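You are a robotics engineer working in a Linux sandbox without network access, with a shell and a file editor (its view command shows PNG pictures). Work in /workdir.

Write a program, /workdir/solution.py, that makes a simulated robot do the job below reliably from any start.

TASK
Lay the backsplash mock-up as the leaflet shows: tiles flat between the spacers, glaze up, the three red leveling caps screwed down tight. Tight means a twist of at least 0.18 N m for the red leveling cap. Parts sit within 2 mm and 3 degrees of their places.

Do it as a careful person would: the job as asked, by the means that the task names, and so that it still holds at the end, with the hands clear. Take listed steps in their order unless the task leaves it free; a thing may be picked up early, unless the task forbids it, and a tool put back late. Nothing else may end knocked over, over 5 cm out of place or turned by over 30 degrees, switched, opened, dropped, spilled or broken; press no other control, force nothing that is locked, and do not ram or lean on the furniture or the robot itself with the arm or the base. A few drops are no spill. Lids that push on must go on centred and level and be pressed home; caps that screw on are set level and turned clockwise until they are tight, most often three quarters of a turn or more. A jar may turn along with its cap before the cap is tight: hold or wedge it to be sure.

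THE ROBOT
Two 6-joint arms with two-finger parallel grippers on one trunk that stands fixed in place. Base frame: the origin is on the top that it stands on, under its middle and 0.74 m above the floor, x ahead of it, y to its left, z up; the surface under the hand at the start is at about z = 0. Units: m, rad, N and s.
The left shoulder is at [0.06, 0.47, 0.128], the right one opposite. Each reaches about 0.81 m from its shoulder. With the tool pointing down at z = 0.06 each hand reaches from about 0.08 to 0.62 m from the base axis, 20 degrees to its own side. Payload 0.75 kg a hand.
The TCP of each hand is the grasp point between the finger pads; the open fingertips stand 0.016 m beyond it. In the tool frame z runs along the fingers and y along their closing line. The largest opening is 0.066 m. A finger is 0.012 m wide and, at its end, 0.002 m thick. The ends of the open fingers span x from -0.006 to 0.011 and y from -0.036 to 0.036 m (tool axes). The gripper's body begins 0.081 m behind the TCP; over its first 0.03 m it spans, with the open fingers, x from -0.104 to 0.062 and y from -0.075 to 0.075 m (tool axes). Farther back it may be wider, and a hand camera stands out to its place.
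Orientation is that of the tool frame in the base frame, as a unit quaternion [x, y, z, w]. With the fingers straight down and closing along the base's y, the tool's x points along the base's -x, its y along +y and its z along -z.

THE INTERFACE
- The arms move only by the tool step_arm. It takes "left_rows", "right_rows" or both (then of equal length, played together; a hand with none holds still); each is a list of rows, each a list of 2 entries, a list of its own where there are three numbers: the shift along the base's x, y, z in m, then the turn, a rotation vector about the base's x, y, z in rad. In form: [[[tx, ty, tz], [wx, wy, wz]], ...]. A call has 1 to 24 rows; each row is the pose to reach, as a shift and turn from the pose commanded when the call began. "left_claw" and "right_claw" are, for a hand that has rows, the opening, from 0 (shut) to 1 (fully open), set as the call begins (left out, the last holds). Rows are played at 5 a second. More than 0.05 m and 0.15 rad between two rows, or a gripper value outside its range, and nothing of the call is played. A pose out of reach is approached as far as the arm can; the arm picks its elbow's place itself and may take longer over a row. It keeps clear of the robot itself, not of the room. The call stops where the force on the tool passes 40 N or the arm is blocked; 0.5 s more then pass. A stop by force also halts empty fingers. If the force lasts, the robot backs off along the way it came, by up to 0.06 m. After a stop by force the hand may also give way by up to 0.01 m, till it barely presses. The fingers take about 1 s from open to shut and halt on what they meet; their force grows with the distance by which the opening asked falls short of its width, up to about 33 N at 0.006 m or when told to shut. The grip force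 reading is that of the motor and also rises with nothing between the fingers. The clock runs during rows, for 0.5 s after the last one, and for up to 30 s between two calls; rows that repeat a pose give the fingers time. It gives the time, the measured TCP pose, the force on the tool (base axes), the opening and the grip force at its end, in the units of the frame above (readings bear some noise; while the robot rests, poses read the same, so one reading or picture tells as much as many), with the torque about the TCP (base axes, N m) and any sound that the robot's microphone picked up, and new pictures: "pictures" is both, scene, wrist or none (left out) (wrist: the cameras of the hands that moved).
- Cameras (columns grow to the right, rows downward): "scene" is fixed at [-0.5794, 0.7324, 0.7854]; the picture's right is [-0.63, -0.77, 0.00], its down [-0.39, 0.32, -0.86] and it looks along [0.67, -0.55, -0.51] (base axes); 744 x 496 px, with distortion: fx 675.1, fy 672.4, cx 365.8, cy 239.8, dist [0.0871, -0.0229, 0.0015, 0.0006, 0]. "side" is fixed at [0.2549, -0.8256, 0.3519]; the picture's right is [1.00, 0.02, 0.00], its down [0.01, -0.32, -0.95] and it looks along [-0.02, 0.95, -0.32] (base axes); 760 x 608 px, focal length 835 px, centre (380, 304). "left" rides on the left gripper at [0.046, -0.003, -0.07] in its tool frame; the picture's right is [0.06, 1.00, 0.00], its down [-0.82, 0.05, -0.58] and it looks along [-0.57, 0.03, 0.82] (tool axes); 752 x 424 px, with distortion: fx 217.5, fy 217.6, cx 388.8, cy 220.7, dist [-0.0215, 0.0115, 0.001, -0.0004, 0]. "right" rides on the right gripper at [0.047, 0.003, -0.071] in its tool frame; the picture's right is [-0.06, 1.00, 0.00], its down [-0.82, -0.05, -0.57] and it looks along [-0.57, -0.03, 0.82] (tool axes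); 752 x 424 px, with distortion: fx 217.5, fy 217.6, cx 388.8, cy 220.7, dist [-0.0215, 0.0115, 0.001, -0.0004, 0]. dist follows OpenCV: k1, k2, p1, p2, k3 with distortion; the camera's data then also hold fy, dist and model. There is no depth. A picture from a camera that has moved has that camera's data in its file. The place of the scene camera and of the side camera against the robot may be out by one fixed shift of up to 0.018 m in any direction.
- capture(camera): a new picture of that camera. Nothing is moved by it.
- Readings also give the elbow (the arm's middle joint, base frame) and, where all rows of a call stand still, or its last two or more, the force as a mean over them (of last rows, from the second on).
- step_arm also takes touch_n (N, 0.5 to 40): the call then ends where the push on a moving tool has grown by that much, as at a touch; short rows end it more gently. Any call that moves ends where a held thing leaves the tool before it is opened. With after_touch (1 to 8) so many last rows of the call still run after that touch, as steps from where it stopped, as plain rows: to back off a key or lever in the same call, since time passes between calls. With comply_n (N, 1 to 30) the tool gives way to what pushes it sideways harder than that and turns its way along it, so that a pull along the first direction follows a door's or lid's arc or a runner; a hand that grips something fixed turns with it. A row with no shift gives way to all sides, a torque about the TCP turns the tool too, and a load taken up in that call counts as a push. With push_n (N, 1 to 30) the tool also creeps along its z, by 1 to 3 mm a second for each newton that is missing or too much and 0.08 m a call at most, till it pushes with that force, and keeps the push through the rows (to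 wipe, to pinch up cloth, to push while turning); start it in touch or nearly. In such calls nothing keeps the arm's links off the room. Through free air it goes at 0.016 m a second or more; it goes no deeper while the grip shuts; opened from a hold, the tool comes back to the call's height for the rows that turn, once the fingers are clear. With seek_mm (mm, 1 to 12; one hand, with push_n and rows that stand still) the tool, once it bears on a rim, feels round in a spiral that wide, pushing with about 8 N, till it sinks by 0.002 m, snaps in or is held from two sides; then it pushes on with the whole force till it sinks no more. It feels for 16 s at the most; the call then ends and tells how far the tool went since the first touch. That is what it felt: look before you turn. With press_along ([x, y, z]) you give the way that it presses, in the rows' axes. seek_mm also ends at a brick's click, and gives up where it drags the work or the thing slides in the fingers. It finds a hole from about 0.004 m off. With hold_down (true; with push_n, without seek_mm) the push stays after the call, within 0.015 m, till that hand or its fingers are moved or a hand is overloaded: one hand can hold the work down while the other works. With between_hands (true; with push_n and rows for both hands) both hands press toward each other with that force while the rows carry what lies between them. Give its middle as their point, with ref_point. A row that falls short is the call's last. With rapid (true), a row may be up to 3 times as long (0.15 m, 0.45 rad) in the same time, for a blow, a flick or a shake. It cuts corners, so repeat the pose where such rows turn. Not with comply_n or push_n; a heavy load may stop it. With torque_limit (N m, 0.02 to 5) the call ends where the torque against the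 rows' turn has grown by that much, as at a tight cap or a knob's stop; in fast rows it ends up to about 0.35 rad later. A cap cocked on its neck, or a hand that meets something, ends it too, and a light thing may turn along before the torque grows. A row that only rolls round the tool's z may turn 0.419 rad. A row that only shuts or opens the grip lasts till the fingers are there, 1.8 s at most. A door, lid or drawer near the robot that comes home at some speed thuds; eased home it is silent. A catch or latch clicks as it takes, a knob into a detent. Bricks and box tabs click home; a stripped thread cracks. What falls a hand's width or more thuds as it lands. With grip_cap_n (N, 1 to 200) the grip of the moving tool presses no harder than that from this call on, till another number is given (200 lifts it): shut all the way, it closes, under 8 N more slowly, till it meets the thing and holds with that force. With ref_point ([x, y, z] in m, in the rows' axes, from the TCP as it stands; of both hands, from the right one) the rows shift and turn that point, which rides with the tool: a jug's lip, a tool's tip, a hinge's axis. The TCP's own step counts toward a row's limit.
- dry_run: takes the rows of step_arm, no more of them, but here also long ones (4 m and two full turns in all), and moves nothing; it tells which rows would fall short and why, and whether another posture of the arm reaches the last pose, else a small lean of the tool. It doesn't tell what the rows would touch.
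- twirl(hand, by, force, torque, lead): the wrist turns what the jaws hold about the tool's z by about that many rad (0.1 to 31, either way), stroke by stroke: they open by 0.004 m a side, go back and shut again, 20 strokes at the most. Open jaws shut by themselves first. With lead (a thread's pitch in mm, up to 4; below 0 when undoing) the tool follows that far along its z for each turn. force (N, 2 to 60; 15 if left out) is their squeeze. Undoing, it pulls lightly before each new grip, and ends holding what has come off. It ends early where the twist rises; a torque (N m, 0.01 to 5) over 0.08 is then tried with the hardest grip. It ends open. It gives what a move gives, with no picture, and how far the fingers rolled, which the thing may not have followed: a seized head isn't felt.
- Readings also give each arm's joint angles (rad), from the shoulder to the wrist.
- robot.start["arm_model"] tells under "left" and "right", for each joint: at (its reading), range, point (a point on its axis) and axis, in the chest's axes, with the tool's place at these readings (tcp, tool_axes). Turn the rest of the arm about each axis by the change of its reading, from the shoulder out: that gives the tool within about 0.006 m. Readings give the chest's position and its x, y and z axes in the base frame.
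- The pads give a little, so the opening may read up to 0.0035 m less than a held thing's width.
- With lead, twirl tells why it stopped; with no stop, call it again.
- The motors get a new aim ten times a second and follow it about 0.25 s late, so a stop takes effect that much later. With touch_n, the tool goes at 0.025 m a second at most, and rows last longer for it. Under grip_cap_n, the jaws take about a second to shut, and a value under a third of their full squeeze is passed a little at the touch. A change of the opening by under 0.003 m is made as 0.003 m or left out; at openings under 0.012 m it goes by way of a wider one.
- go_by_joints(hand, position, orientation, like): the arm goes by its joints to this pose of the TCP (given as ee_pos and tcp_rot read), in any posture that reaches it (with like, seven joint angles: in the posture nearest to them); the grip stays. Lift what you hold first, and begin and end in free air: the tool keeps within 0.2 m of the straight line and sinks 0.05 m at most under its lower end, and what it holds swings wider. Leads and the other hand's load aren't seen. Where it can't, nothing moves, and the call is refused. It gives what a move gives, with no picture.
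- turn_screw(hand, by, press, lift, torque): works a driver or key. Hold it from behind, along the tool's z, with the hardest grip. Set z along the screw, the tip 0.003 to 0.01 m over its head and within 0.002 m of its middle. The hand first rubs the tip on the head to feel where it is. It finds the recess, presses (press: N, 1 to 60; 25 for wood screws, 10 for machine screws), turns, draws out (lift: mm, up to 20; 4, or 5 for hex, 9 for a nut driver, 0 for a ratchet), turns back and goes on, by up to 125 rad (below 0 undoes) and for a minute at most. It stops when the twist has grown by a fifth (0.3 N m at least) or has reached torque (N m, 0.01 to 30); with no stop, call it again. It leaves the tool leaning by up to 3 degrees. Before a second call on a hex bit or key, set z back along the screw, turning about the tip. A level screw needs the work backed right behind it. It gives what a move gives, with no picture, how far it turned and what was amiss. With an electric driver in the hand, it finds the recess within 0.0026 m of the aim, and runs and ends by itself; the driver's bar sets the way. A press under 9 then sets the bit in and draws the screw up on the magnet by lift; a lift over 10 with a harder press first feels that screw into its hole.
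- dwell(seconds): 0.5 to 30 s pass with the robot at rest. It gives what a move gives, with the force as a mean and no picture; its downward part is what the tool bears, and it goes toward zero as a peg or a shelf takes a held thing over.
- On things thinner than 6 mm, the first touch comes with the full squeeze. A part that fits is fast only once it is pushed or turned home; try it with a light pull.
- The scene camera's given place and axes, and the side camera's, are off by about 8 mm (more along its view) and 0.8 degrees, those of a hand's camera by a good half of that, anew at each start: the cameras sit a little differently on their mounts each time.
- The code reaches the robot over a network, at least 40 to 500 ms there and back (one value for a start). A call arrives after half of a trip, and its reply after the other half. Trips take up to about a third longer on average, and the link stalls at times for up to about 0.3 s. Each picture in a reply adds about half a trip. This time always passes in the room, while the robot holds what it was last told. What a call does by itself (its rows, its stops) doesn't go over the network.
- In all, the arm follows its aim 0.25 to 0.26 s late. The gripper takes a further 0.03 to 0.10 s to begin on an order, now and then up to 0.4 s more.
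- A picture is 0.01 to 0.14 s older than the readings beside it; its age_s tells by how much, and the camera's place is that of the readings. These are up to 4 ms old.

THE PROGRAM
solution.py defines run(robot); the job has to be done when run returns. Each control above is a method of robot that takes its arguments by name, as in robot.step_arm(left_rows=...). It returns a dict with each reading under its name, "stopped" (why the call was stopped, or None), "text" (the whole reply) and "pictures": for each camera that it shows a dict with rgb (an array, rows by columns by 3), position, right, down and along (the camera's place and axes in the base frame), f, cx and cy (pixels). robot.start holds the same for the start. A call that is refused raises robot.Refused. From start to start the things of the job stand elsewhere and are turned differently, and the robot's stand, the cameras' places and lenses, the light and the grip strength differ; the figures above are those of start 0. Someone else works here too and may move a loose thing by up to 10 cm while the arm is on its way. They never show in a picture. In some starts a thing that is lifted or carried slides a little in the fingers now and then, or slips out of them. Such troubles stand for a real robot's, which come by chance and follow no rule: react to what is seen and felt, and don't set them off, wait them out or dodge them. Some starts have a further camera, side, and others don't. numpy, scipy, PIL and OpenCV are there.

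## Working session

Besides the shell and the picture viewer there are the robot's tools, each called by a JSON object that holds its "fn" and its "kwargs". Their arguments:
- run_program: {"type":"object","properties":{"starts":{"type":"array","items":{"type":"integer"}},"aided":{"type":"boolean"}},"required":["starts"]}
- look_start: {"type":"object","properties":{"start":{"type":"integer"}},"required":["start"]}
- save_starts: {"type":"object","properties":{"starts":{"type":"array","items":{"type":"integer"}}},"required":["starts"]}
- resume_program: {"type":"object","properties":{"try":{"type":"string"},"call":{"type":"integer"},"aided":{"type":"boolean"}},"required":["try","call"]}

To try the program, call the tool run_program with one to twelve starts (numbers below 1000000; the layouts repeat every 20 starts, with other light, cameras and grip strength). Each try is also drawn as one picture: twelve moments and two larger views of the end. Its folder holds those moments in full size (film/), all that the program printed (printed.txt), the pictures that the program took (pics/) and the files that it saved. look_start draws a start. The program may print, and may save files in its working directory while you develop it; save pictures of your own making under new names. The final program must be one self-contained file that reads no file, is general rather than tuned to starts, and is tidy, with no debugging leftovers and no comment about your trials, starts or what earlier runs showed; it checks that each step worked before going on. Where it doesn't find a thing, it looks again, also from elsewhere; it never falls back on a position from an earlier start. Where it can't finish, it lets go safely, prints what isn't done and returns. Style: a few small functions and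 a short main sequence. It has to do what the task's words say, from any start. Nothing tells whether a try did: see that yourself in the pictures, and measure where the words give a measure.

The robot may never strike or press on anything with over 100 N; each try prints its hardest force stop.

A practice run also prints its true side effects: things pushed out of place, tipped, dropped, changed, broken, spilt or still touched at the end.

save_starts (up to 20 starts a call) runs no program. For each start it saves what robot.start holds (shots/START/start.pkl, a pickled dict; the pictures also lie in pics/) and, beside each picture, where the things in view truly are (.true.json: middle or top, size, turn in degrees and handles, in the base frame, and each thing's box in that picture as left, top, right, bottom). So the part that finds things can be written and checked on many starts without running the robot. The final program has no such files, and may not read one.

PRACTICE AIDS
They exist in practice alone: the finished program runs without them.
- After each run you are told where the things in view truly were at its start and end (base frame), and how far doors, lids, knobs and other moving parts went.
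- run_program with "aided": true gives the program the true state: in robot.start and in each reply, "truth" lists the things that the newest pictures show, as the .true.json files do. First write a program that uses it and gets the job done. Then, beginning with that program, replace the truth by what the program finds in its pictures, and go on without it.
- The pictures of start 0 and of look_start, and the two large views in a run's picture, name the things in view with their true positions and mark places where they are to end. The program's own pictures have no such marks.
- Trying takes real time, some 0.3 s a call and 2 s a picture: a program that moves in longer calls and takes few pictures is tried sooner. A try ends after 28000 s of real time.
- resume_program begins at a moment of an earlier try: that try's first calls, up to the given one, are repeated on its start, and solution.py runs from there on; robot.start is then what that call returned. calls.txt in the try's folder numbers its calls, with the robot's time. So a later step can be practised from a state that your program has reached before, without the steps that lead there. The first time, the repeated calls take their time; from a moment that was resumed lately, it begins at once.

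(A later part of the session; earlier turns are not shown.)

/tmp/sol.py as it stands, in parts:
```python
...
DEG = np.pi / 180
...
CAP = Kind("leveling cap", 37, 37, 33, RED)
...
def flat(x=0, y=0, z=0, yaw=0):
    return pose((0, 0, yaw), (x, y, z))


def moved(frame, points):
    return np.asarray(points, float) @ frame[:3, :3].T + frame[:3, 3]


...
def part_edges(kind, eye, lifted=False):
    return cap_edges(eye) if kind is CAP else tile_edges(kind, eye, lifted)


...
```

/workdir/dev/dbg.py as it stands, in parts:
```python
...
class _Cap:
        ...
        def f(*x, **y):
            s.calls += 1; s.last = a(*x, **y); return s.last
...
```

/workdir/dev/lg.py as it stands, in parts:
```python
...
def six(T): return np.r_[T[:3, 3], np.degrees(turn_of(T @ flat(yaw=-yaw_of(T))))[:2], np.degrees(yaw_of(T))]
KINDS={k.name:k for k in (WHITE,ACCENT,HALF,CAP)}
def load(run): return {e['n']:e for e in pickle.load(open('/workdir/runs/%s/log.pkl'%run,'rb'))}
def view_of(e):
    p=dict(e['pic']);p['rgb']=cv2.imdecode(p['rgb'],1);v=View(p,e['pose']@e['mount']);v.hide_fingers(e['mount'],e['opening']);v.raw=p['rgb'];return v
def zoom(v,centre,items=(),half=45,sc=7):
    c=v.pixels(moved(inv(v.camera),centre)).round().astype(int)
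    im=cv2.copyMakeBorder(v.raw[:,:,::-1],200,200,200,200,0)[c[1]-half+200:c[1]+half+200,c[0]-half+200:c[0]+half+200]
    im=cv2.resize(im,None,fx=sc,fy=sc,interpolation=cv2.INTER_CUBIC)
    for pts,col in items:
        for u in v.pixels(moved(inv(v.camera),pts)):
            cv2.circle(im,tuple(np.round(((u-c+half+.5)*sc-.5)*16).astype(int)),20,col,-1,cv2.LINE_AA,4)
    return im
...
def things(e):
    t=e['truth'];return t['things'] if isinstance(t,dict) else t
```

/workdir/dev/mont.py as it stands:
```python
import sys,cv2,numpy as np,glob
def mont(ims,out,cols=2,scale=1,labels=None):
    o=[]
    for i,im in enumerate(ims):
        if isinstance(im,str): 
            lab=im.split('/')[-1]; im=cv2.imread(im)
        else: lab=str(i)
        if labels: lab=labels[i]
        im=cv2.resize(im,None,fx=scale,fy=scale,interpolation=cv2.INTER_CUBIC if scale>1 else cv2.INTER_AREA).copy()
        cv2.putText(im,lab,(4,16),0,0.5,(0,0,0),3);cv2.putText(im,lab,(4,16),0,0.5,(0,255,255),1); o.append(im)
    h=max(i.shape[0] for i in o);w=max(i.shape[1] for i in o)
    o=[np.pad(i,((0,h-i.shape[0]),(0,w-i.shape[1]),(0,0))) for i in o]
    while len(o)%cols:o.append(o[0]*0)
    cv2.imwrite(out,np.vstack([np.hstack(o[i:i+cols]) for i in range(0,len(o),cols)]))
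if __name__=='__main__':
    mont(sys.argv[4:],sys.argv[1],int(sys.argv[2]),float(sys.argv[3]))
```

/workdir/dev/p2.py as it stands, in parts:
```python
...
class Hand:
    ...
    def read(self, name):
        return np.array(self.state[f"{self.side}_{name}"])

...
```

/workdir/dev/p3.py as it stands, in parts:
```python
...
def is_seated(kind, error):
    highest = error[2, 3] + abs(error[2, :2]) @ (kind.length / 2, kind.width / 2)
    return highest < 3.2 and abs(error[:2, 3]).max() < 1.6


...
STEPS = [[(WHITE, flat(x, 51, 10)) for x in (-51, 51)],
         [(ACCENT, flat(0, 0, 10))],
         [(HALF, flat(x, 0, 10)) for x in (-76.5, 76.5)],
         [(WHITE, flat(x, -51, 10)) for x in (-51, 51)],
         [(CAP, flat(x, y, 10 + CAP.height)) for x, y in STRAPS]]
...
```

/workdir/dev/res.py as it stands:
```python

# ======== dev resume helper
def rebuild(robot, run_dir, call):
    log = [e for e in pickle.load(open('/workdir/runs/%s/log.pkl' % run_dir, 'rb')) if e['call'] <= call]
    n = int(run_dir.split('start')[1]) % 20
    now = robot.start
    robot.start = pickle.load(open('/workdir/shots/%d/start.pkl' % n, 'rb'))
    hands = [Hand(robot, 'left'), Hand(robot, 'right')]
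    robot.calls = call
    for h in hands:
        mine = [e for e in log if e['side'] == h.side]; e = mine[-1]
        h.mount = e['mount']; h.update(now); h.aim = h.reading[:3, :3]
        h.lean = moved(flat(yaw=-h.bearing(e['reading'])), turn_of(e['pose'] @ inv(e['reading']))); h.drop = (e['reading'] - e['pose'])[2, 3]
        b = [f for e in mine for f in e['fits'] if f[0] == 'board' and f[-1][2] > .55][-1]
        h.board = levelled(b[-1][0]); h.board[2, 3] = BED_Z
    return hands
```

```bash
cd /workdir/runs; for s in 1 3 5 8 10 12 17 19; do echo "== $s: draws $(grep -c dragged 019_start$s/say.txt) misfits $(grep -c misfit 019_start$s/say.txt) relays $(grep -c relay 019_start$s/say.txt)"; grep -B2 "TROUBLE\|SOUND\|STOP.*force" 019_start$s/say.txt | tr -s ' ' | sed 's/\([0-9]\.[0-9][0-9]\)[0-9]*/\1/g' | cut -c1-135; done
```

```text
== 1: draws 15 misfits 20 relays 4
[970] #102 c530 leveling cap [ 276.3 -356.7 40.9 0.1 -0.5 30.0] d [-4.7 2.8 2.3 0.1 -0.3 0.0] h66 1.00
[972] #103 c532 leveling cap [ 276.3 -356.7 40.9 0.1 -0.5 30.0] d [-0.0 -0.0 0.0 0.0 0.0 0.0] h0 0.00
[972] TROUBLE the leveling cap is not where it was seen
--
[988] #105 c541 leveling cap [366.8 -2.7 56.4 0.4 2.2 -0.0] d [-8.2 4.3 13.4 0.4 2.2 -0.0] h60 0.85
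[988] pick left leveling cap 142.07
[988] TROUBLE the fingers have no room at the leveling cap
== 3: draws 12 misfits 6 relays 1
[210] truth white field tile [50.2 51.5 5.0] -180.0 0 [0.03, 0.04] board [0.35, 0.00, 0.03] -83.0
[210] misfit [ 1.4 -1.4 2.8 -0.3 -1.9 0.4]
[210] TROUBLE the white tile does not settle between its spacers
--
[234] #24 c141 white tile [413.8 -38.7 40.1 0.2 1.4 97.3] d [ 1.3 -0.6 -4.1 1.0 -3.2 0.8] h148 0.77
[238] miss 0.64 [-0.6 0.2 0.3]
[242] TROUBLE the white tile is not in the fingers
== 5: draws 17 misfits 27 relays 2
== 8: draws 26 misfits 33 relays 5
[327] truth white field tile [54.0 52.3 8.0] -179.0 3 [0.03, 0.04] board [0.31, 0.00, 0.03] -168.0
[327] misfit [ 2.6 0.4 3.2 0.3 -3.1 1.2]
[327] TROUBLE the white tile does not settle between its spacers
== 10: draws 33 misfits 37 relays 3
[245] truth white field tile [50.0 51.5 5.0] 0.0 0 [0.03, 0.04] board [0.33, 0.00, 0.03] 2.0
[245] misfit [-2.6 0.5 3.1 -1.7 1.9 -0.9]
[245] TROUBLE the white tile does not settle between its spacers
== 12: draws 21 misfits 28 relays 4
[660] #78 c428 leveling cap [238.6 -6.4 73.6 -1.2 -0.2 -95.1] d [-1.2 0.2 0.6 0.0 -0.5 -0.0] h65 1.00
[664] miss 6.56 [-0.4 -1.8 10.9]
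[664] TROUBLE the fingers do not get down beside the leveling cap
== 17: draws 14 misfits 11 relays 2
[576] #56 c323 white tile [429.3 279.5 24.1 1.9 -0.8 88.0] d [ -0.7 2.1 0.1 -1.3 -1.6 -17.0] h122 0.64
[576] pick left white tile 135.12
[576] TROUBLE the fingers have no room at the white tile
--
[590] #58 c330 white tile [356.3 -4.7 39.3 0.7 -0.3 160.0] d [ 9.3 5.2 19.3 -0.8 0.1 -5.0] h189 0.98
[590] pick right white tile 137.06
[590] TROUBLE the fingers have no room at the white tile
== 19: draws 18 misfits 26 relays 4
[547] #58 c306 white tile [272.7 137.8 15.5 1.1 0.4 176.9] d [-0.6 1.6 -8.5 -1.1 -0.5 1.9] h111 0.58
[547] pick left white tile 134.68
[547] TROUBLE the fingers have no room at the white tile
```

```bash
cd /workdir; cat > dev/slots.py <<'E'
exec(open('/workdir/dev/lg.py').read())
import glob,os
def truth_list(e):
    th=things(e); b=[t for t in th if 'backer' in t['name']]
    if not b: return []
    B=flat(*np.array(b[0]["centre"][:2])*1000,30,b[0]['yaw']*DEG)@flat(0,4.75)
    return [(t['name'],moved(inv(B),np.array(t['centre'])*1000),t.get('tilt'),t['yaw']-b[0]['yaw']) for t in th]
def slot_cases(first):
    for r in sorted(glob.glob('/workdir/runs/*')):
        run=os.path.basename(r)
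        if int(run[:3])<first or not os.path.exists(r+'/log.pkl'): continue
        for n,e in load(run).items():
            F=[f for f in e['fits'] if f[0]!='board' and f[0]!=CAP.name and f[4][0]>3*DEG]; B=[f for f in e['fits'] if f[0]=='board']
            if not F or not B or not e['truth']: continue
            v=view_of(e); v.camera=B[-1][1]; seen=inv(v.camera)@B[-1][-1][0]
            kind=KINDS[F[0][0]]; slot=min((s for st in STEPS for k,s in st if k is kind),key=lambda s:norm((inv(F[0][1])@F[0][2]-seen@s)[:3,3]))
            T=[t for t in truth_list(e) if kind.name[:7] in t[0] and norm(t[1][:2]-slot[:2,3])<15]
            if not T: continue
            v.camera=inv(seen)
            yield run,n,v,kind,slot,T[0],[(KINDS[k],f) for k,f in B[-1][3]],F
E
python - <<'E'
exec(open('/workdir/dev/slots.py').read())
ims=[]; tot=0
for run,n,v,kind,slot,T,laid,F in slot_cases(19):
    best=max(F,key=lambda f:f[-1][1]); err=inv(F[0][2])@best[-1][0]; ok=is_seated(kind,err); true=T[1][2]<5.6; tot+=1
    if ok!=true:
        print(run,n,kind.name[:7],'true',T[1]-slot[:3,3]+(0,0,5),T[2],'meas',six(err),'%.2f'%best[-1][2])
        if len(ims)<6 and (not ims or run!=lastrun or n>lastn+2):
            lastrun,lastn=run,n; eye=v.camera[:3,3]
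            ims.append(zoom(v,slot[:3,3],[(moved(slot,part_edges(kind,moved(inv(slot),eye))[::4,:3]),(0,200,0)),(moved(slot@err,part_edges(kind,moved(inv(slot),eye))[::4,:3]),(0,0,255))],half=70,sc=4))
print(tot)
while len(ims)<6: ims.append(ims[0]*0)
cv2.imwrite('/tmp/m.png',np.vstack([np.hstack(ims[:3]),np.hstack(ims[3:])]))
E
```

```text
Traceback (most recent call last):
  File "<stdin>", line 3, in <module>
  File "<string>", line 17, in slot_cases
  File "<string>", line 7, in truth_list
KeyError: 'yaw'
```

View /tmp/m.png

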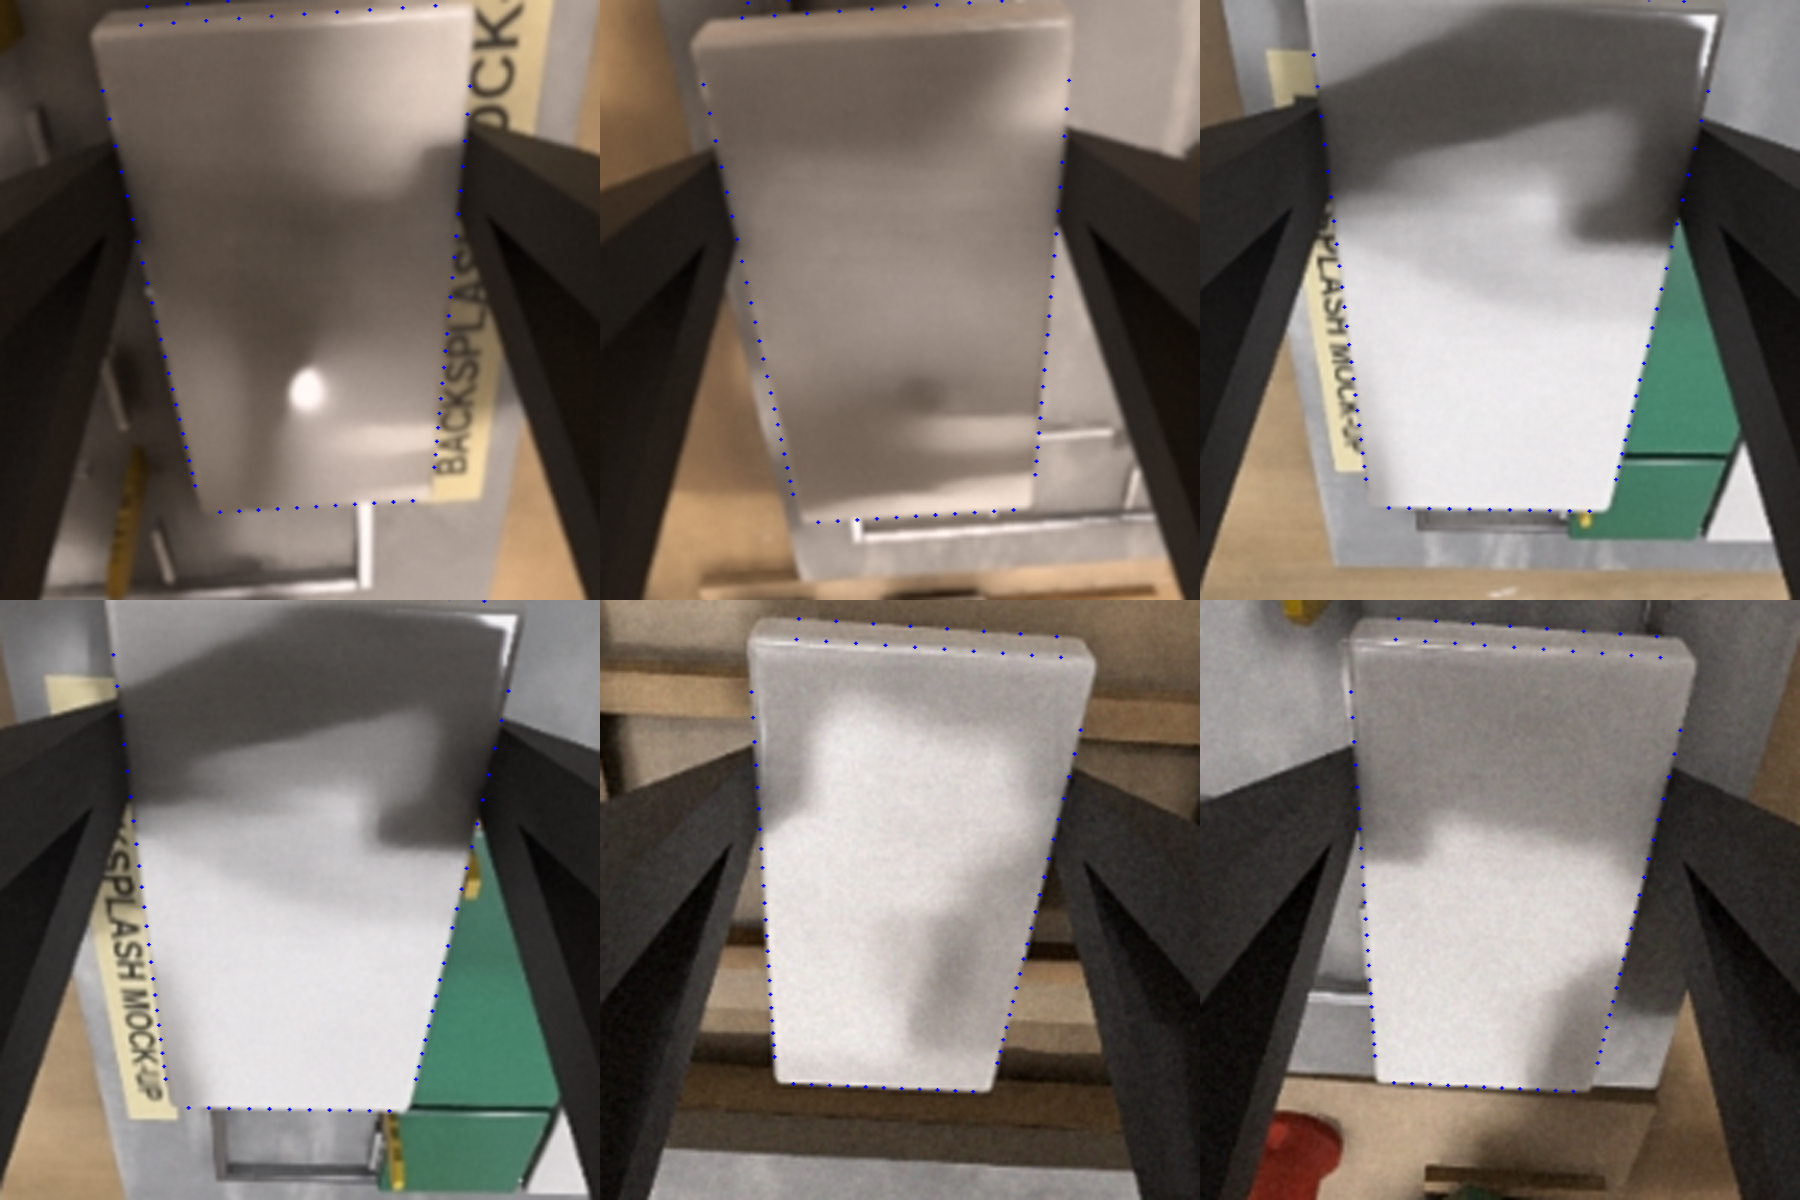

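```bash
cd /workdir; sed -i "s/t\['yaw'\]-b\[0\]\['yaw'\]) for t in th\]/t.get('yaw',0)-b[0]['yaw']) for t in th]/" dev/slots.py
cat > dev/slotpic.py <<'E'
exec(open('/workdir/dev/slots.py').read())
ims=[]; tot=0
for run,n,v,kind,slot,T,laid,F in slot_cases(19):
    best=max(F,key=lambda f:f[-1][1]); err=inv(F[0][2])@best[-1][0]; ok=is_seated(kind,err); true=T[1][2]<5.6; tot+=1
    if ok!=true:
        print(run[4:],n,kind.name[:7],'true',T[1]-slot[:3,3]+(0,0,5),T[2],'meas',six(err),'%.2f'%best[-1][2])
        if len(ims)<6 and (not ims or run!=lastrun or n>lastn+6):
            lastrun,lastn=run,n; eye=v.camera[:3,3]
            ims.append(zoom(v,slot[:3,3],[(moved(slot,part_edges(kind,moved(inv(slot),eye))[::4,:3]),(0,200,0)),(moved(slot@err,part_edges(kind,moved(inv(slot),eye))[::4,:3]),(0,0,255))],half=80,sc=3))
print(tot)
while len(ims)<6: ims.append(ims[0]*0)
cv2.imwrite('/tmp/m.png',np.vstack([np.hstack(ims[:3]),np.hstack(ims[3:])]))
E
python dev/slotpic.py | tr -s ' '
```

```text
start8 67 green h true [1.1 1.1 0.0] 0 meas [-0.3 0.7 3.2 -0.2 4.4 0.2] 0.93
start8 68 green h true [1.1 1.1 0.0] 0 meas [-0.4 0.5 3.2 0.3 4.3 0.3] 0.95
start8 69 green h true [1.1 1.1 0.0] 0 meas [-0.4 0.5 3.8 -0.6 5.4 -0.0] 0.90
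51
```

```bash
cd /workdir; sed -i "s/kind.name\[:7\] in t\[0\]/kind.name.split()[-2] in t[0]/" dev/slots.py; python dev/slotpic.py | tr -s ' '
```

```text
start3 16 white t true [-0.8 0.5 0.0] 0 meas [ 1.4 -1.4 2.9 -0.8 -2.1 0.4] 0.71
start3 17 white t true [-0.6 1.5 0.0] 0 meas [ 1.5 1.9 5.1 1.5 -3.6 -0.9] 0.71
start3 18 white t true [-0.8 0.5 0.0] 0 meas [ 1.3 -1.4 2.6 -0.4 -1.7 0.4] 0.72
start3 19 white t true [-0.6 1.5 0.0] 0 meas [ 1.5 2.1 5.0 1.0 -3.7 -0.9] 0.68
start3 20 white t true [-0.8 0.5 0.0] 0 meas [ 1.4 -1.4 2.8 -0.3 -1.9 0.4] 0.72
start8 67 green h true [1.1 1.1 0.0] 0 meas [-0.3 0.7 3.2 -0.2 4.4 0.2] 0.93
start8 68 green h true [1.1 1.1 0.0] 0 meas [-0.4 0.5 3.2 0.3 4.3 0.3] 0.95
start8 69 green h true [1.1 1.1 0.0] 0 meas [-0.4 0.5 3.8 -0.6 5.4 -0.0] 0.90
103
```

View /tmp/m.png

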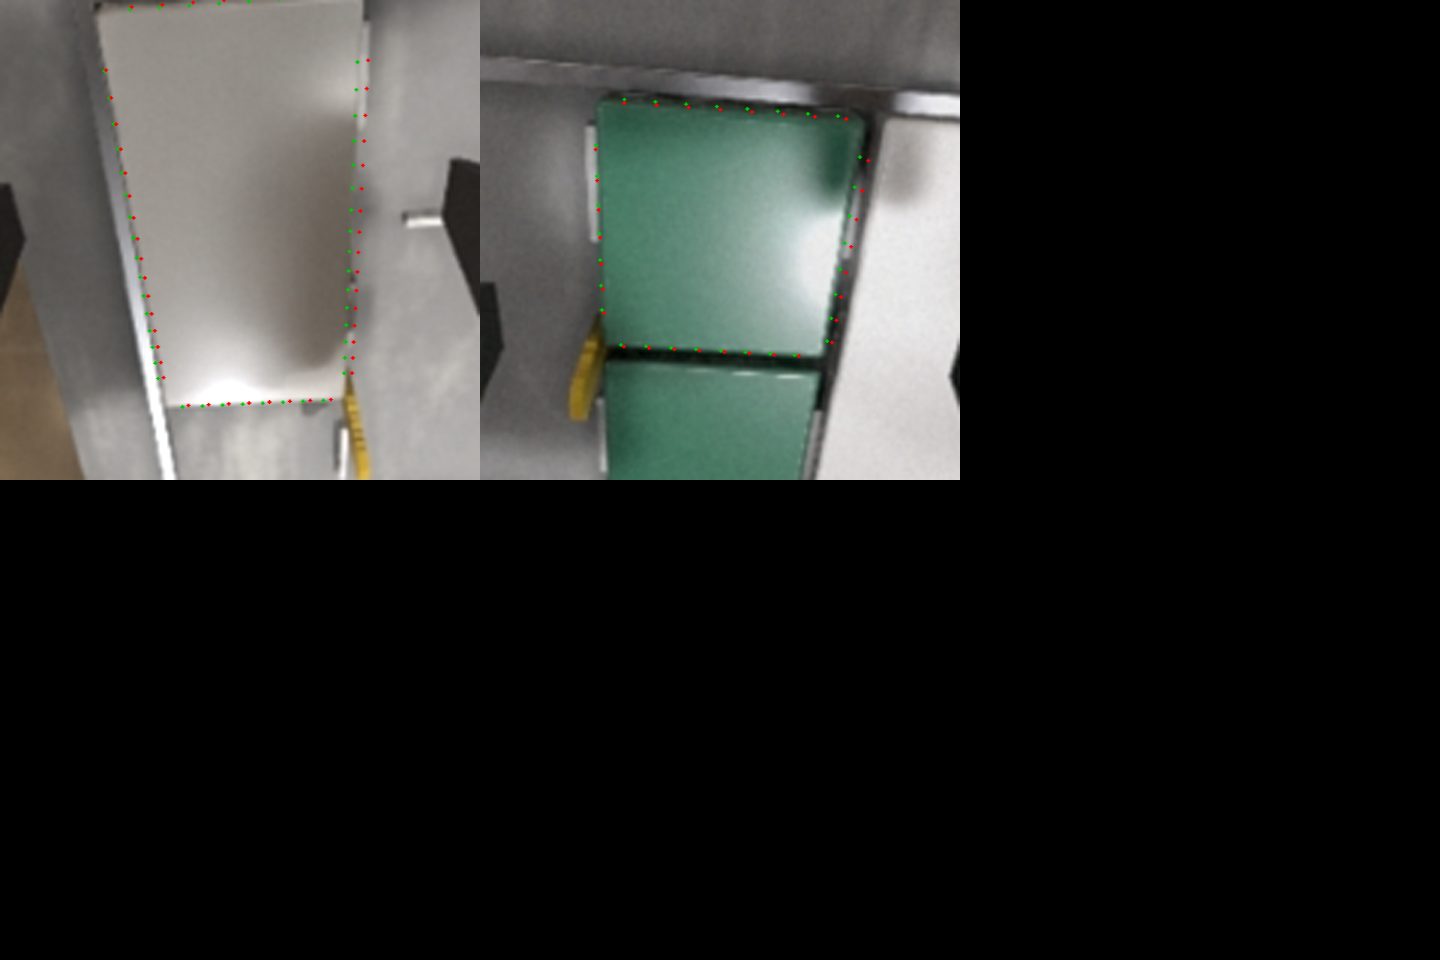

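```bash
cd /workdir && cat build.sh && wc -l dev/p1.py dev/p2.py dev/p3.py dev/dbg.py dev/res.py && cat dev/p1.py
```

```text
cd /workdir; cat dev/p1.py dev/p2.py dev/p3.py dev/dbg.py dev/res.py $1 > solution.py; cp solution.py /tmp/sol.py; (cd /tmp; python -c "import sol")
  373 dev/p1.py
  212 dev/p2.py
  472 dev/p3.py
   78 dev/dbg.py
   16 dev/res.py
 1151 total
"""Lay the backsplash mock-up: seven tiles between the spacers, then three leveling caps.

Lengths are in mm and angles in rad. Poses are 4 x 4 matrices. The board's frame lies on the
bed in the middle of the tile field, x along the rows and y away from the label. A tile's
frame lies in the middle of its glaze, a cap's in the middle of its top.
"""
import itertools
from collections import namedtuple

import cv2
import numpy as np
from numpy.linalg import inv, norm
from scipy.spatial.transform import Rotation

DEG = np.pi / 180
BRIGHT = np.array([1, 1, 1]) / 3
COOL = np.array([-0.8, -0.8, 1.6])
BLUE = np.array([0, 0.3, 0.7])
GREEN = np.array([-1.0, 1.0, 0])
RED = np.array([1.0, -0.6, -0.4])

Kind = namedtuple("Kind", "name length width height colour")
WHITE = Kind("white tile", 99, 48, 10, BLUE)
ACCENT = Kind("green accent tile", 99, 48, 10, GREEN)
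HALF = Kind("green half tile", 48, 48, 10, GREEN)
CAP = Kind("leveling cap", 37, 37, 33, RED)

BED_Z = 30.0
RIM = 5.0
TIP = 16.0
STRAP_TOP = 34.0
STRAPS = [(0, 25.5), (-51, -25.5), (51, -25.5)]
# Spacers and trim as middle x, middle y, half length in x, half length in y.
SPACERS = ([(x, y, 10.8, 1) for x in (-84.2, -25.1, 25.1, 84.2) for y in (-25.5, 25.5)]
           + [(x, y, 1, 13.8) for x, y in ((0, 51), (0, -51), (51, 0), (-51, 0))])
TRIM = [(0, 77.3, 101.3, 1.75), (0, -77.3, 101.3, 1.75), (103, 0, 1.75, 75.6), (-103, 0, 1.75, 75.6)]
OUTLINE = (0, -4.75, 140, 110)
LABEL = (0, -99.2, 75.3, 8.05)


# ---------------------------------------------------------------- poses

def pose(turn=(0, 0, 0), shift=(0, 0, 0)):
    matrix = np.eye(4)
    matrix[:3, :3] = cv2.Rodrigues(np.array(turn, float))[0]
    matrix[:3, 3] = shift
    return matrix


def flat(x=0, y=0, z=0, yaw=0):
    return pose((0, 0, yaw), (x, y, z))


def moved(frame, points):
    return np.asarray(points, float) @ frame[:3, :3].T + frame[:3, 3]


def turn_of(frame):
    return Rotation.from_matrix(frame[:3, :3]).as_rotvec()


def yaw_of(frame):
    return np.arctan2(frame[1, 0], frame[0, 0])


def tilt_of(frame):
    return np.arccos(min(1.0, abs(frame[2, 2])))


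def wrap(angle, period=2 * np.pi):
    return (angle + period / 2) % period - period / 2


# ---------------------------------------------------------------- pictures

class View:
    """A hand camera's picture, with the camera's pose and a mask of what the fingers leave free."""

    def __init__(self, picture, camera=None):
        self.rgb = cv2.GaussianBlur(picture["rgb"].astype(np.float32), (0, 0), 0.6)
        self.focal = np.array([picture["f"], picture.get("fy", picture["f"])])
        self.centre = np.array([picture["cx"], picture["cy"]])
        self.dist = picture.get("dist", np.zeros(5))
        self.camera = camera
        self.free = np.pad(np.ones(np.array(self.rgb.shape[:2]) - 6, np.float32), 3)

    def pixels(self, points):
        """Pixels of points in the camera's frame."""
        xy = np.clip(points[..., :2] / np.maximum(points[..., 2:], 1), -3, 3)
        x, y, r = xy[..., 0], xy[..., 1], (xy ** 2).sum(-1)
        k1, k2, p1, p2, k3 = self.dist
        gain = 1 + r * (k1 + r * (k2 + r * k3))
        bent = np.stack([x * gain + 2 * p1 * x * y + p2 * (r + 2 * x * x),
                         y * gain + 2 * p2 * x * y + p1 * (r + 2 * y * y)], -1)
        return bent * self.focal + self.centre

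    def sample(self, pixels):
        """Colours at a grid of pixels, and whether they are in free view."""
        grid = pixels.astype(np.float32)
        return (cv2.remap(self.rgb, grid, None, cv2.INTER_CUBIC, borderMode=cv2.BORDER_REPLICATE),
                cv2.remap(self.free, grid, None, cv2.INTER_NEAREST))

    def plan(self, frame, half, step):
        """The picture as laid on the x-y plane of a frame, out to +-half."""
        x, y = np.meshgrid(np.arange(-half, half + 1, step), np.arange(-half, half + 1, step))
        points = np.stack([x, y, 0 * x], -1)
        return self.sample(self.pixels(moved(inv(self.camera) @ frame, points)))

    def hide_fingers(self, mount, opening):
        rows, columns = self.free.shape
        for side in (-1, 1):
            corners = np.array([(-18, 3, -26), (-2, -1.2, 16.5), (9.5, -1.2, 16.5), (9.5, 3, 16.5), (17, 17.5, -16)])
            rim = self.pixels(moved(inv(mount), (corners + (0, opening / 2, 0)) * (1, side, 1)))
            edge = columns * (side > 0)
            around = [(edge, rim[-1, 1] - 14), (edge, rows), (rim[0, 0], rows)]
            cv2.fillPoly(self.free, [np.vstack([rim, around]).astype(np.int32)], 0)


# ---------------------------------------------------------------- edge models
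# An edge model has a row for each point: place, tangent, outward way, the colour that is
# stronger inside the edge than outside it, and how much any other change of colour counts.

def line(start, end, outward, colour, spacing=2.5, lenience=0):
    start, end = np.array(start, float), np.array(end, float)
    length = norm(end - start)
    share = np.linspace(0.08, 0.92, max(2, int(length / spacing)))[:, None]
    rest = np.r_[(end - start) / length, outward, colour, lenience]
    return np.c_[start + share * (end - start), np.tile(rest, (len(share), 1))]


def sides(box, z, eye):
    """For each side of a level rectangle: its ends, its outward way, and whether it faces the eye."""
    x, y, a, b = box
    for nx, ny in ((1, 0), (-1, 0), (0, 1), (0, -1)):
        middle, half = np.array([x + nx * a, y + ny * b, z]), np.array([abs(ny) * a, abs(nx) * b, 0])
        yield middle - half, middle + half, (nx, ny, 0), (eye - middle) @ (nx, ny, 0) > 0


def placed(frame, edges):
    turn = frame[:3, :3].T
    return np.c_[moved(frame, edges[:, :3]), edges[:, 3:6] @ turn, edges[:, 6:9] @ turn, edges[:, 9:]]


def unhidden(edges, eye, things):
    """The edge points that none of the things, given as (kind, frame), hides from the eye."""
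    for kind, frame in things:
        half = np.array([kind.length, kind.width, kind.height]) / 2
        inside = inv(frame @ flat(z=-half[2]))
        start = moved(inside, eye)
        way = moved(inside, edges[:, :3]) - start + 1e-9
        bounds = (np.array([-half - 1, half + (1, 1, -0.5)])[:, None] - start) / way
        enter, leave = bounds.min(0).max(1), bounds.max(0).min(1)
        edges = edges[(enter > leave) | (enter > 1)]
    return edges


def finger_edges(opening):
    edges = []
    for side in (-1, 1):
        def at(x, y, z):
            return x, side * (opening / 2 + y), z
        edges += [line(at(0, -0.2, TIP), at(7.5, -0.2, TIP), (0, -side, 0), -BRIGHT, 0.7),
                  line(at(-1.04, -0.2, TIP), at(-16.83, 4.25, -26), (0, -side, 0), -BRIGHT, 1.7),
                  line(at(8.45, 2.41, TIP), at(15.11, 17.57, -18), (1, 0, 0), -BRIGHT, 1.5)]
    return np.vstack(edges)


def tile_edges(kind, eye, lifted):
    """The edges of a tile's glaze. A lifted tile also shows its lower edges, and may have anything behind it."""
    glossy = kind.colour is GREEN
    inset = 0.15 if glossy else 0.25
    edges = []
    for start, end, outward, facing in sides((0, 0, kind.length / 2 - inset, kind.width / 2 - inset), -0.3, eye):
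        lenience = (lifted or glossy and not facing) / 2
        edges.append(line(start, end, outward, kind.colour + (glossy and facing) * BRIGHT / 2, 1.5, lenience))
        if lifted and (eye - start) @ outward > 12:
            edges.append(line(start - (0, 0, 9.4), end - (0, 0, 9.4), outward, kind.colour, 1.5, lenience))
    return np.vstack(edges)


def cap_edges(eye):
    angle = np.arange(0, 360, 6) * DEG
    outward = np.c_[np.cos(angle), np.sin(angle), 0 * angle]
    tangent = np.c_[-np.sin(angle), np.cos(angle), 0 * angle]
    hole = np.c_[outward * 5, tangent, outward, np.tile((-1, 0, 0, 0), (len(angle), 1))]
    rim = outward * 19.05
    rim[:, 2] = np.where(((eye - rim) * outward).sum(1) > 0, -33, -28)
    on_top = rim + (eye - rim) * np.linspace(0, 1, 12)[:, None, None] * (-rim[:, 2:] / (eye[2] - rim[:, 2:]))
    seen = norm(on_top[..., :2], axis=-1).min(0) > 15.5
    return np.vstack([hole[::2], np.c_[rim, tangent, outward, np.tile((*RED, 0), (len(angle), 1))][seen]])


def part_edges(kind, eye, lifted=False):
    return cap_edges(eye) if kind is CAP else tile_edges(kind, eye, lifted)


def board_edges(eye, fine=True):
    edges = [line(a, b, out, COOL, 3) for a, b, out, _ in sides(OUTLINE, 0, eye)]
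    edges += [line(a, b, out, -COOL, 3) for a, b, out, _ in sides(LABEL, 0, eye)]
    for box in (SPACERS + TRIM) * fine:
        edges += [line(a, b, out, BRIGHT, 2 if box in SPACERS else 3)
                  for a, b, out, facing in sides(box, RIM + 0.3, eye) if not facing and norm(b - a) > 10]
    return np.vstack(edges)


# ---------------------------------------------------------------- fitting

def measure(view, edges, reach):
    """Look across each edge point (camera's frame) for the edge: pixel, normal, strength, in view."""
    here = view.pixels(edges[:, :3])
    tangent = view.pixels(edges[:, :3] + 0.1 * edges[:, 3:6]) - here
    normal = tangent[:, ::-1] * (1, -1) / (norm(tangent, axis=1, keepdims=True) + 1e-12)
    normal *= np.sign(((view.pixels(edges[:, :3] + 0.1 * edges[:, 6:9]) - here) * normal).sum(1))[:, None]
    steps = np.arange(-reach - 1, reach + 1.1, 0.5)
    colours, free = view.sample(here[:, None] + steps[:, None] * normal[:, None])
    change = (colours[:, :-2] - colours[:, 2:]) * free[:, 1:-1, None]
    slope = np.einsum("nsc,nc->ns", change, edges[:, 9:12]).clip(0) + (reach <= 2) * edges[:, 12:] * norm(change, axis=2)
    before, middle, after, steps = slope[:, :-2], slope[:, 1:-1], slope[:, 2:], steps[2:-2]
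    peaks = np.where((middle >= before) & (middle > after), middle, 0)
    best = np.arange(len(edges)), (peaks * np.exp(-0.7 * (steps / reach) ** 2)).argmax(1)
    bend = np.minimum(before[best] - 2 * middle[best] + after[best], -1e-6)
    offset = steps[best[1]] + np.clip(0.25 * (before[best] - after[best]) / bend, -0.5, 0.5)
    return here + offset[:, None] * normal, normal, peaks[best], free[:, len(steps) // 2 + 2] > 0


Fit = namedtuple("Fit", "frame hits share")


def fit(shots, start, doubt, reaches, prior=None):
    """Fit a frame, given in the camera's, to (view, edges) pairs; doubt holds it near the prior."""
    view, frame = shots[0][0], start
    prior = start if prior is None else prior
    points = np.vstack([edges[:, :3] for _, edges in shots])
    nudges = np.array([np.eye(4)] + [pose(d[:3], d[3:]) for d in np.diag([1e-5] * 3 + [1e-3] * 3)])
    for reach in reaches:
        found = [measure(shot, placed(frame, edges), reach) for shot, edges in shots]
        target, normal, strength, free = map(np.concatenate, zip(*found))
        trust = np.clip((strength - 3) / 6, 0, 1) * free
        for _ in range(4):
            frames = frame @ nudges
            shifted = points @ frames[:, :3, :3].transpose(0, 2, 1) + frames[:, None, :3, 3]
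            misses = ((view.pixels(shifted) - target) * normal).sum(-1)
            slopes = (misses[1:] - misses[0]).T / ([1e-5] * 3 + [1e-3] * 3)
            weight = trust / (1 + (misses[0] / (reach / 4)) ** 2) / (reach / 2) ** 2
            off = inv(prior) @ frame
            step = np.linalg.solve(slopes.T * weight @ slopes + np.diag(np.power(doubt, -2.0)),
                                   -slopes.T @ (weight * misses[0]) - np.r_[turn_of(off), off[:3, 3]] / np.square(doubt))
            frame = frame @ pose(step[:3], step[3:])
    hits = (trust * (abs(misses[0]) < 0.8)).sum()
    return Fit(frame, hits, hits / max(1, free.sum()))


def spread(tilt, yaw, across, height):
    return np.array([tilt * DEG, tilt * DEG, yaw * DEG, across, across, height], float)


def likely_shifts(view, edges, frame, shifts, count):
    """Those of the shifts of a frame that lay its edges best on the picture's."""
    edges = placed(frame, edges)
    here, normal = view.pixels(edges[:, :3]), measure(view, edges, 1)[1]
    pixels = view.pixels(edges[:, :3] + (shifts @ frame[:3, :3].T)[:, None])
    (inner, free), (outer, _) = view.sample(pixels - 2 * normal), view.sample(pixels + 2 * normal)
    score = (np.clip(np.einsum("knc,nc->kn", inner - outer, edges[:, 9:12]), -20, 40) * free).sum(1)
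    return [frame @ pose(shift=shift) for shift in shifts[np.argsort(-score)[:count]]]


def grid(*axes):
    return np.array(list(itertools.product(*axes)), float)


def fit_mount(shots, nominal):
    """The camera's true pose on the hand, from the fingers' outlines in (view, opening) pairs."""
    shots = [(view, finger_edges(opening)) for view, opening in shots]
    steps = np.arange(-16, 17, 2)
    starts = likely_shifts(*shots[0], inv(nominal), grid(steps, steps, steps), 6)
    fits = [fit(shots, start, spread(0.6, 0.6, 8, 8), (5, 3, 2, 1.5, 1.5), inv(nominal)) for start in starts]
    best = max(fits, key=lambda result: result.hits)
    return best._replace(frame=inv(best.frame))


def fit_board(view, guess, laid, others, doubt):
    """The board's pose near a guess. Laid parts are given in its frame, others in the base's."""
    eye = moved(inv(guess), view.camera[:3, 3])
    others = [(kind, inv(guess) @ frame) for kind, frame in others]
    edges = [unhidden(board_edges(eye), eye, laid + others)]
    for index, (kind, frame) in enumerate(laid):
        outline = placed(frame, part_edges(kind, moved(inv(frame), eye)))[::3]
        edges.append(unhidden(outline, eye, others + [part for part in laid if part[0] is CAP and kind is not CAP]))
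    shots, prior = [(view, np.vstack(edges))], inv(view.camera) @ guess
    coarse = [(view, unhidden(board_edges(eye, False), eye, laid + others))]
    steps = np.linspace(-2, 2, 17) * doubt[3]
    starts = [prior, fit(coarse, prior, doubt, (16, 12, 8, 5, 3)).frame]
    starts += likely_shifts(*shots[0], prior, grid(steps, steps, (-doubt[5], 0, doubt[5])), 2)
    best = max((fit(shots, start, doubt, (6, 4, 3, 2, 1.5), prior) for start in starts), key=lambda result: result.hits)
    return best._replace(frame=view.camera @ best.frame)


def fit_part(view, kind, guess, doubt, others=(), lifted=False):
    """A tile's or a cap's pose near a guess."""
    eye, prior = moved(inv(guess), view.camera[:3, 3]), inv(view.camera) @ guess
    edges = unhidden(part_edges(kind, eye, lifted), eye, [(other, inv(guess) @ frame) for other, frame in others])
    if len(edges) < 20:
        return Fit(guess, 0, 0)
    steps = np.linspace(-2, 2, 11)
    starts = [prior] + likely_shifts(view, edges, prior, grid(steps * doubt[3], steps * doubt[4], steps[1::2] * doubt[5]), 2)
    near = fit([(view, edges)], prior, doubt, (2, 2, 2, 1.5))
    far = max((fit([(view, edges)], start, doubt, (6, 4, 3, 2, 1.5), prior) for start in starts), key=lambda result: result.hits)
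    best = far if far.hits > near.hits * (1.12 if lifted else 1) else near
    return best._replace(frame=view.camera @ best.frame)


# ---------------------------------------------------------------- searching

def search_board(view, around):
    """A rough pose of the board: a grey rectangle with a yellow label, on warm wood."""
    half, step = 320, 4
    colours, free = view.plan(flat(*around, BED_Z), half, step)
    warmth = np.log((colours[..., :2].clip(0).mean(-1) + 10) / (colours[..., 2].clip(0) + 10))
    level = np.percentile(warmth[free > 0], (10, 75)).mean()
    grey = (np.clip((level - warmth) / 0.08, -1, 1) * free).astype(np.float32)
    x, y = np.meshgrid(*[np.arange(-200, 201, step)] * 2)
    best = (-np.inf,)
    for yaw in np.arange(0, 360, 3) * DEG:
        along, across = x * np.cos(yaw) + y * np.sin(yaw), y * np.cos(yaw) - x * np.sin(yaw)

        def within(box, margin=0):
            return 1.0 * (abs(along - box[0]) < box[2] + margin) * (abs(across - box[1]) < box[3] + margin)
        pattern = 2 * within(OUTLINE) - within(OUTLINE, 14) - 0.7 * within(OUTLINE, -30) - 2 * within(LABEL)
        _, score, _, (column, row) = cv2.minMaxLoc(cv2.filter2D(grey, -1, pattern, borderType=cv2.BORDER_CONSTANT))
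        best = max(best, (score, column * step - half, row * step - half, yaw))
    return flat(around[0] + best[1], around[1] + best[2], BED_Z, best[3])


def search_tiles(view, kind, around, z, half=220):
    """Rough poses of rectangles of a tile's size and colour that stand out on all four sides."""
    step, found = 2, []
    a, b = kind.length // 2 // step, kind.width // 2 // step
    for yaw in np.arange(0, 90 if kind is HALF else 180, 5) * DEG:
        frame = flat(*around, z, yaw)
        colours, free = view.plan(frame, half, step)
        tone = (colours @ kind.colour).astype(np.float32)
        contrast = []
        for axis, reach, length in ((1, a, b), (0, b, a)):
            window = (1, 2 * length - 5) if axis else (2 * length - 5, 1)
            seen = np.roll(free, 2, axis) * np.roll(free, -2, axis)
            rise = np.clip(np.roll(tone, -2, axis) - np.roll(tone, 2, axis), -50, 50) * seen
            rise = cv2.blur(rise, window) / np.maximum(cv2.blur(seen, window), 0.5)
            contrast += [np.roll(rise, reach, axis), -np.roll(rise, -reach, axis)]
        score = np.min(contrast, 0) + 0.3 * np.mean(contrast, 0)
        for row, column in zip(*np.nonzero((score == cv2.dilate(score, np.ones((15, 15)))) & (np.min(contrast, 0) > 8))):
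            found.append((score[row, column], frame @ flat(column * step - half, row * step - half)))
    return distinct([frame for _, frame in sorted(found, key=lambda item: -item[0])])


def search_caps(view, around, z, half=220):
    """Rough poses of caps: dark holes in red tops."""
    colours, free = view.plan(flat(*around, z), half, 1)
    red, rest = colours[..., 0], colours[..., 1:].mean(-1)
    ring = cv2.circle(np.zeros((23, 23), np.float32), (11, 11), 9, 1, 1)
    all_red = cv2.filter2D(((red > 1.45 * rest + 10) & (free > 0)).astype(np.float32), -1, ring / ring.sum())
    dark = 1 - cv2.blur(red, (5, 5)) / (cv2.filter2D(red, -1, ring / ring.sum()) + 1)
    score = (dark * (all_red > 0.9)).astype(np.float32)
    rows, columns = np.nonzero((score == cv2.dilate(score, np.ones((21, 21)))) & (score > 0.35))
    order = np.argsort(-score[rows, columns])
    return distinct([flat(around[0] + columns[i] - half, around[1] + rows[i] - half, z) for i in order])


def distinct(frames, apart=25):
    kept = []
    for frame in frames:
        if all(norm((frame - other)[:2, 3]) > apart for other in kept):
            kept.append(frame)
    return kept
```

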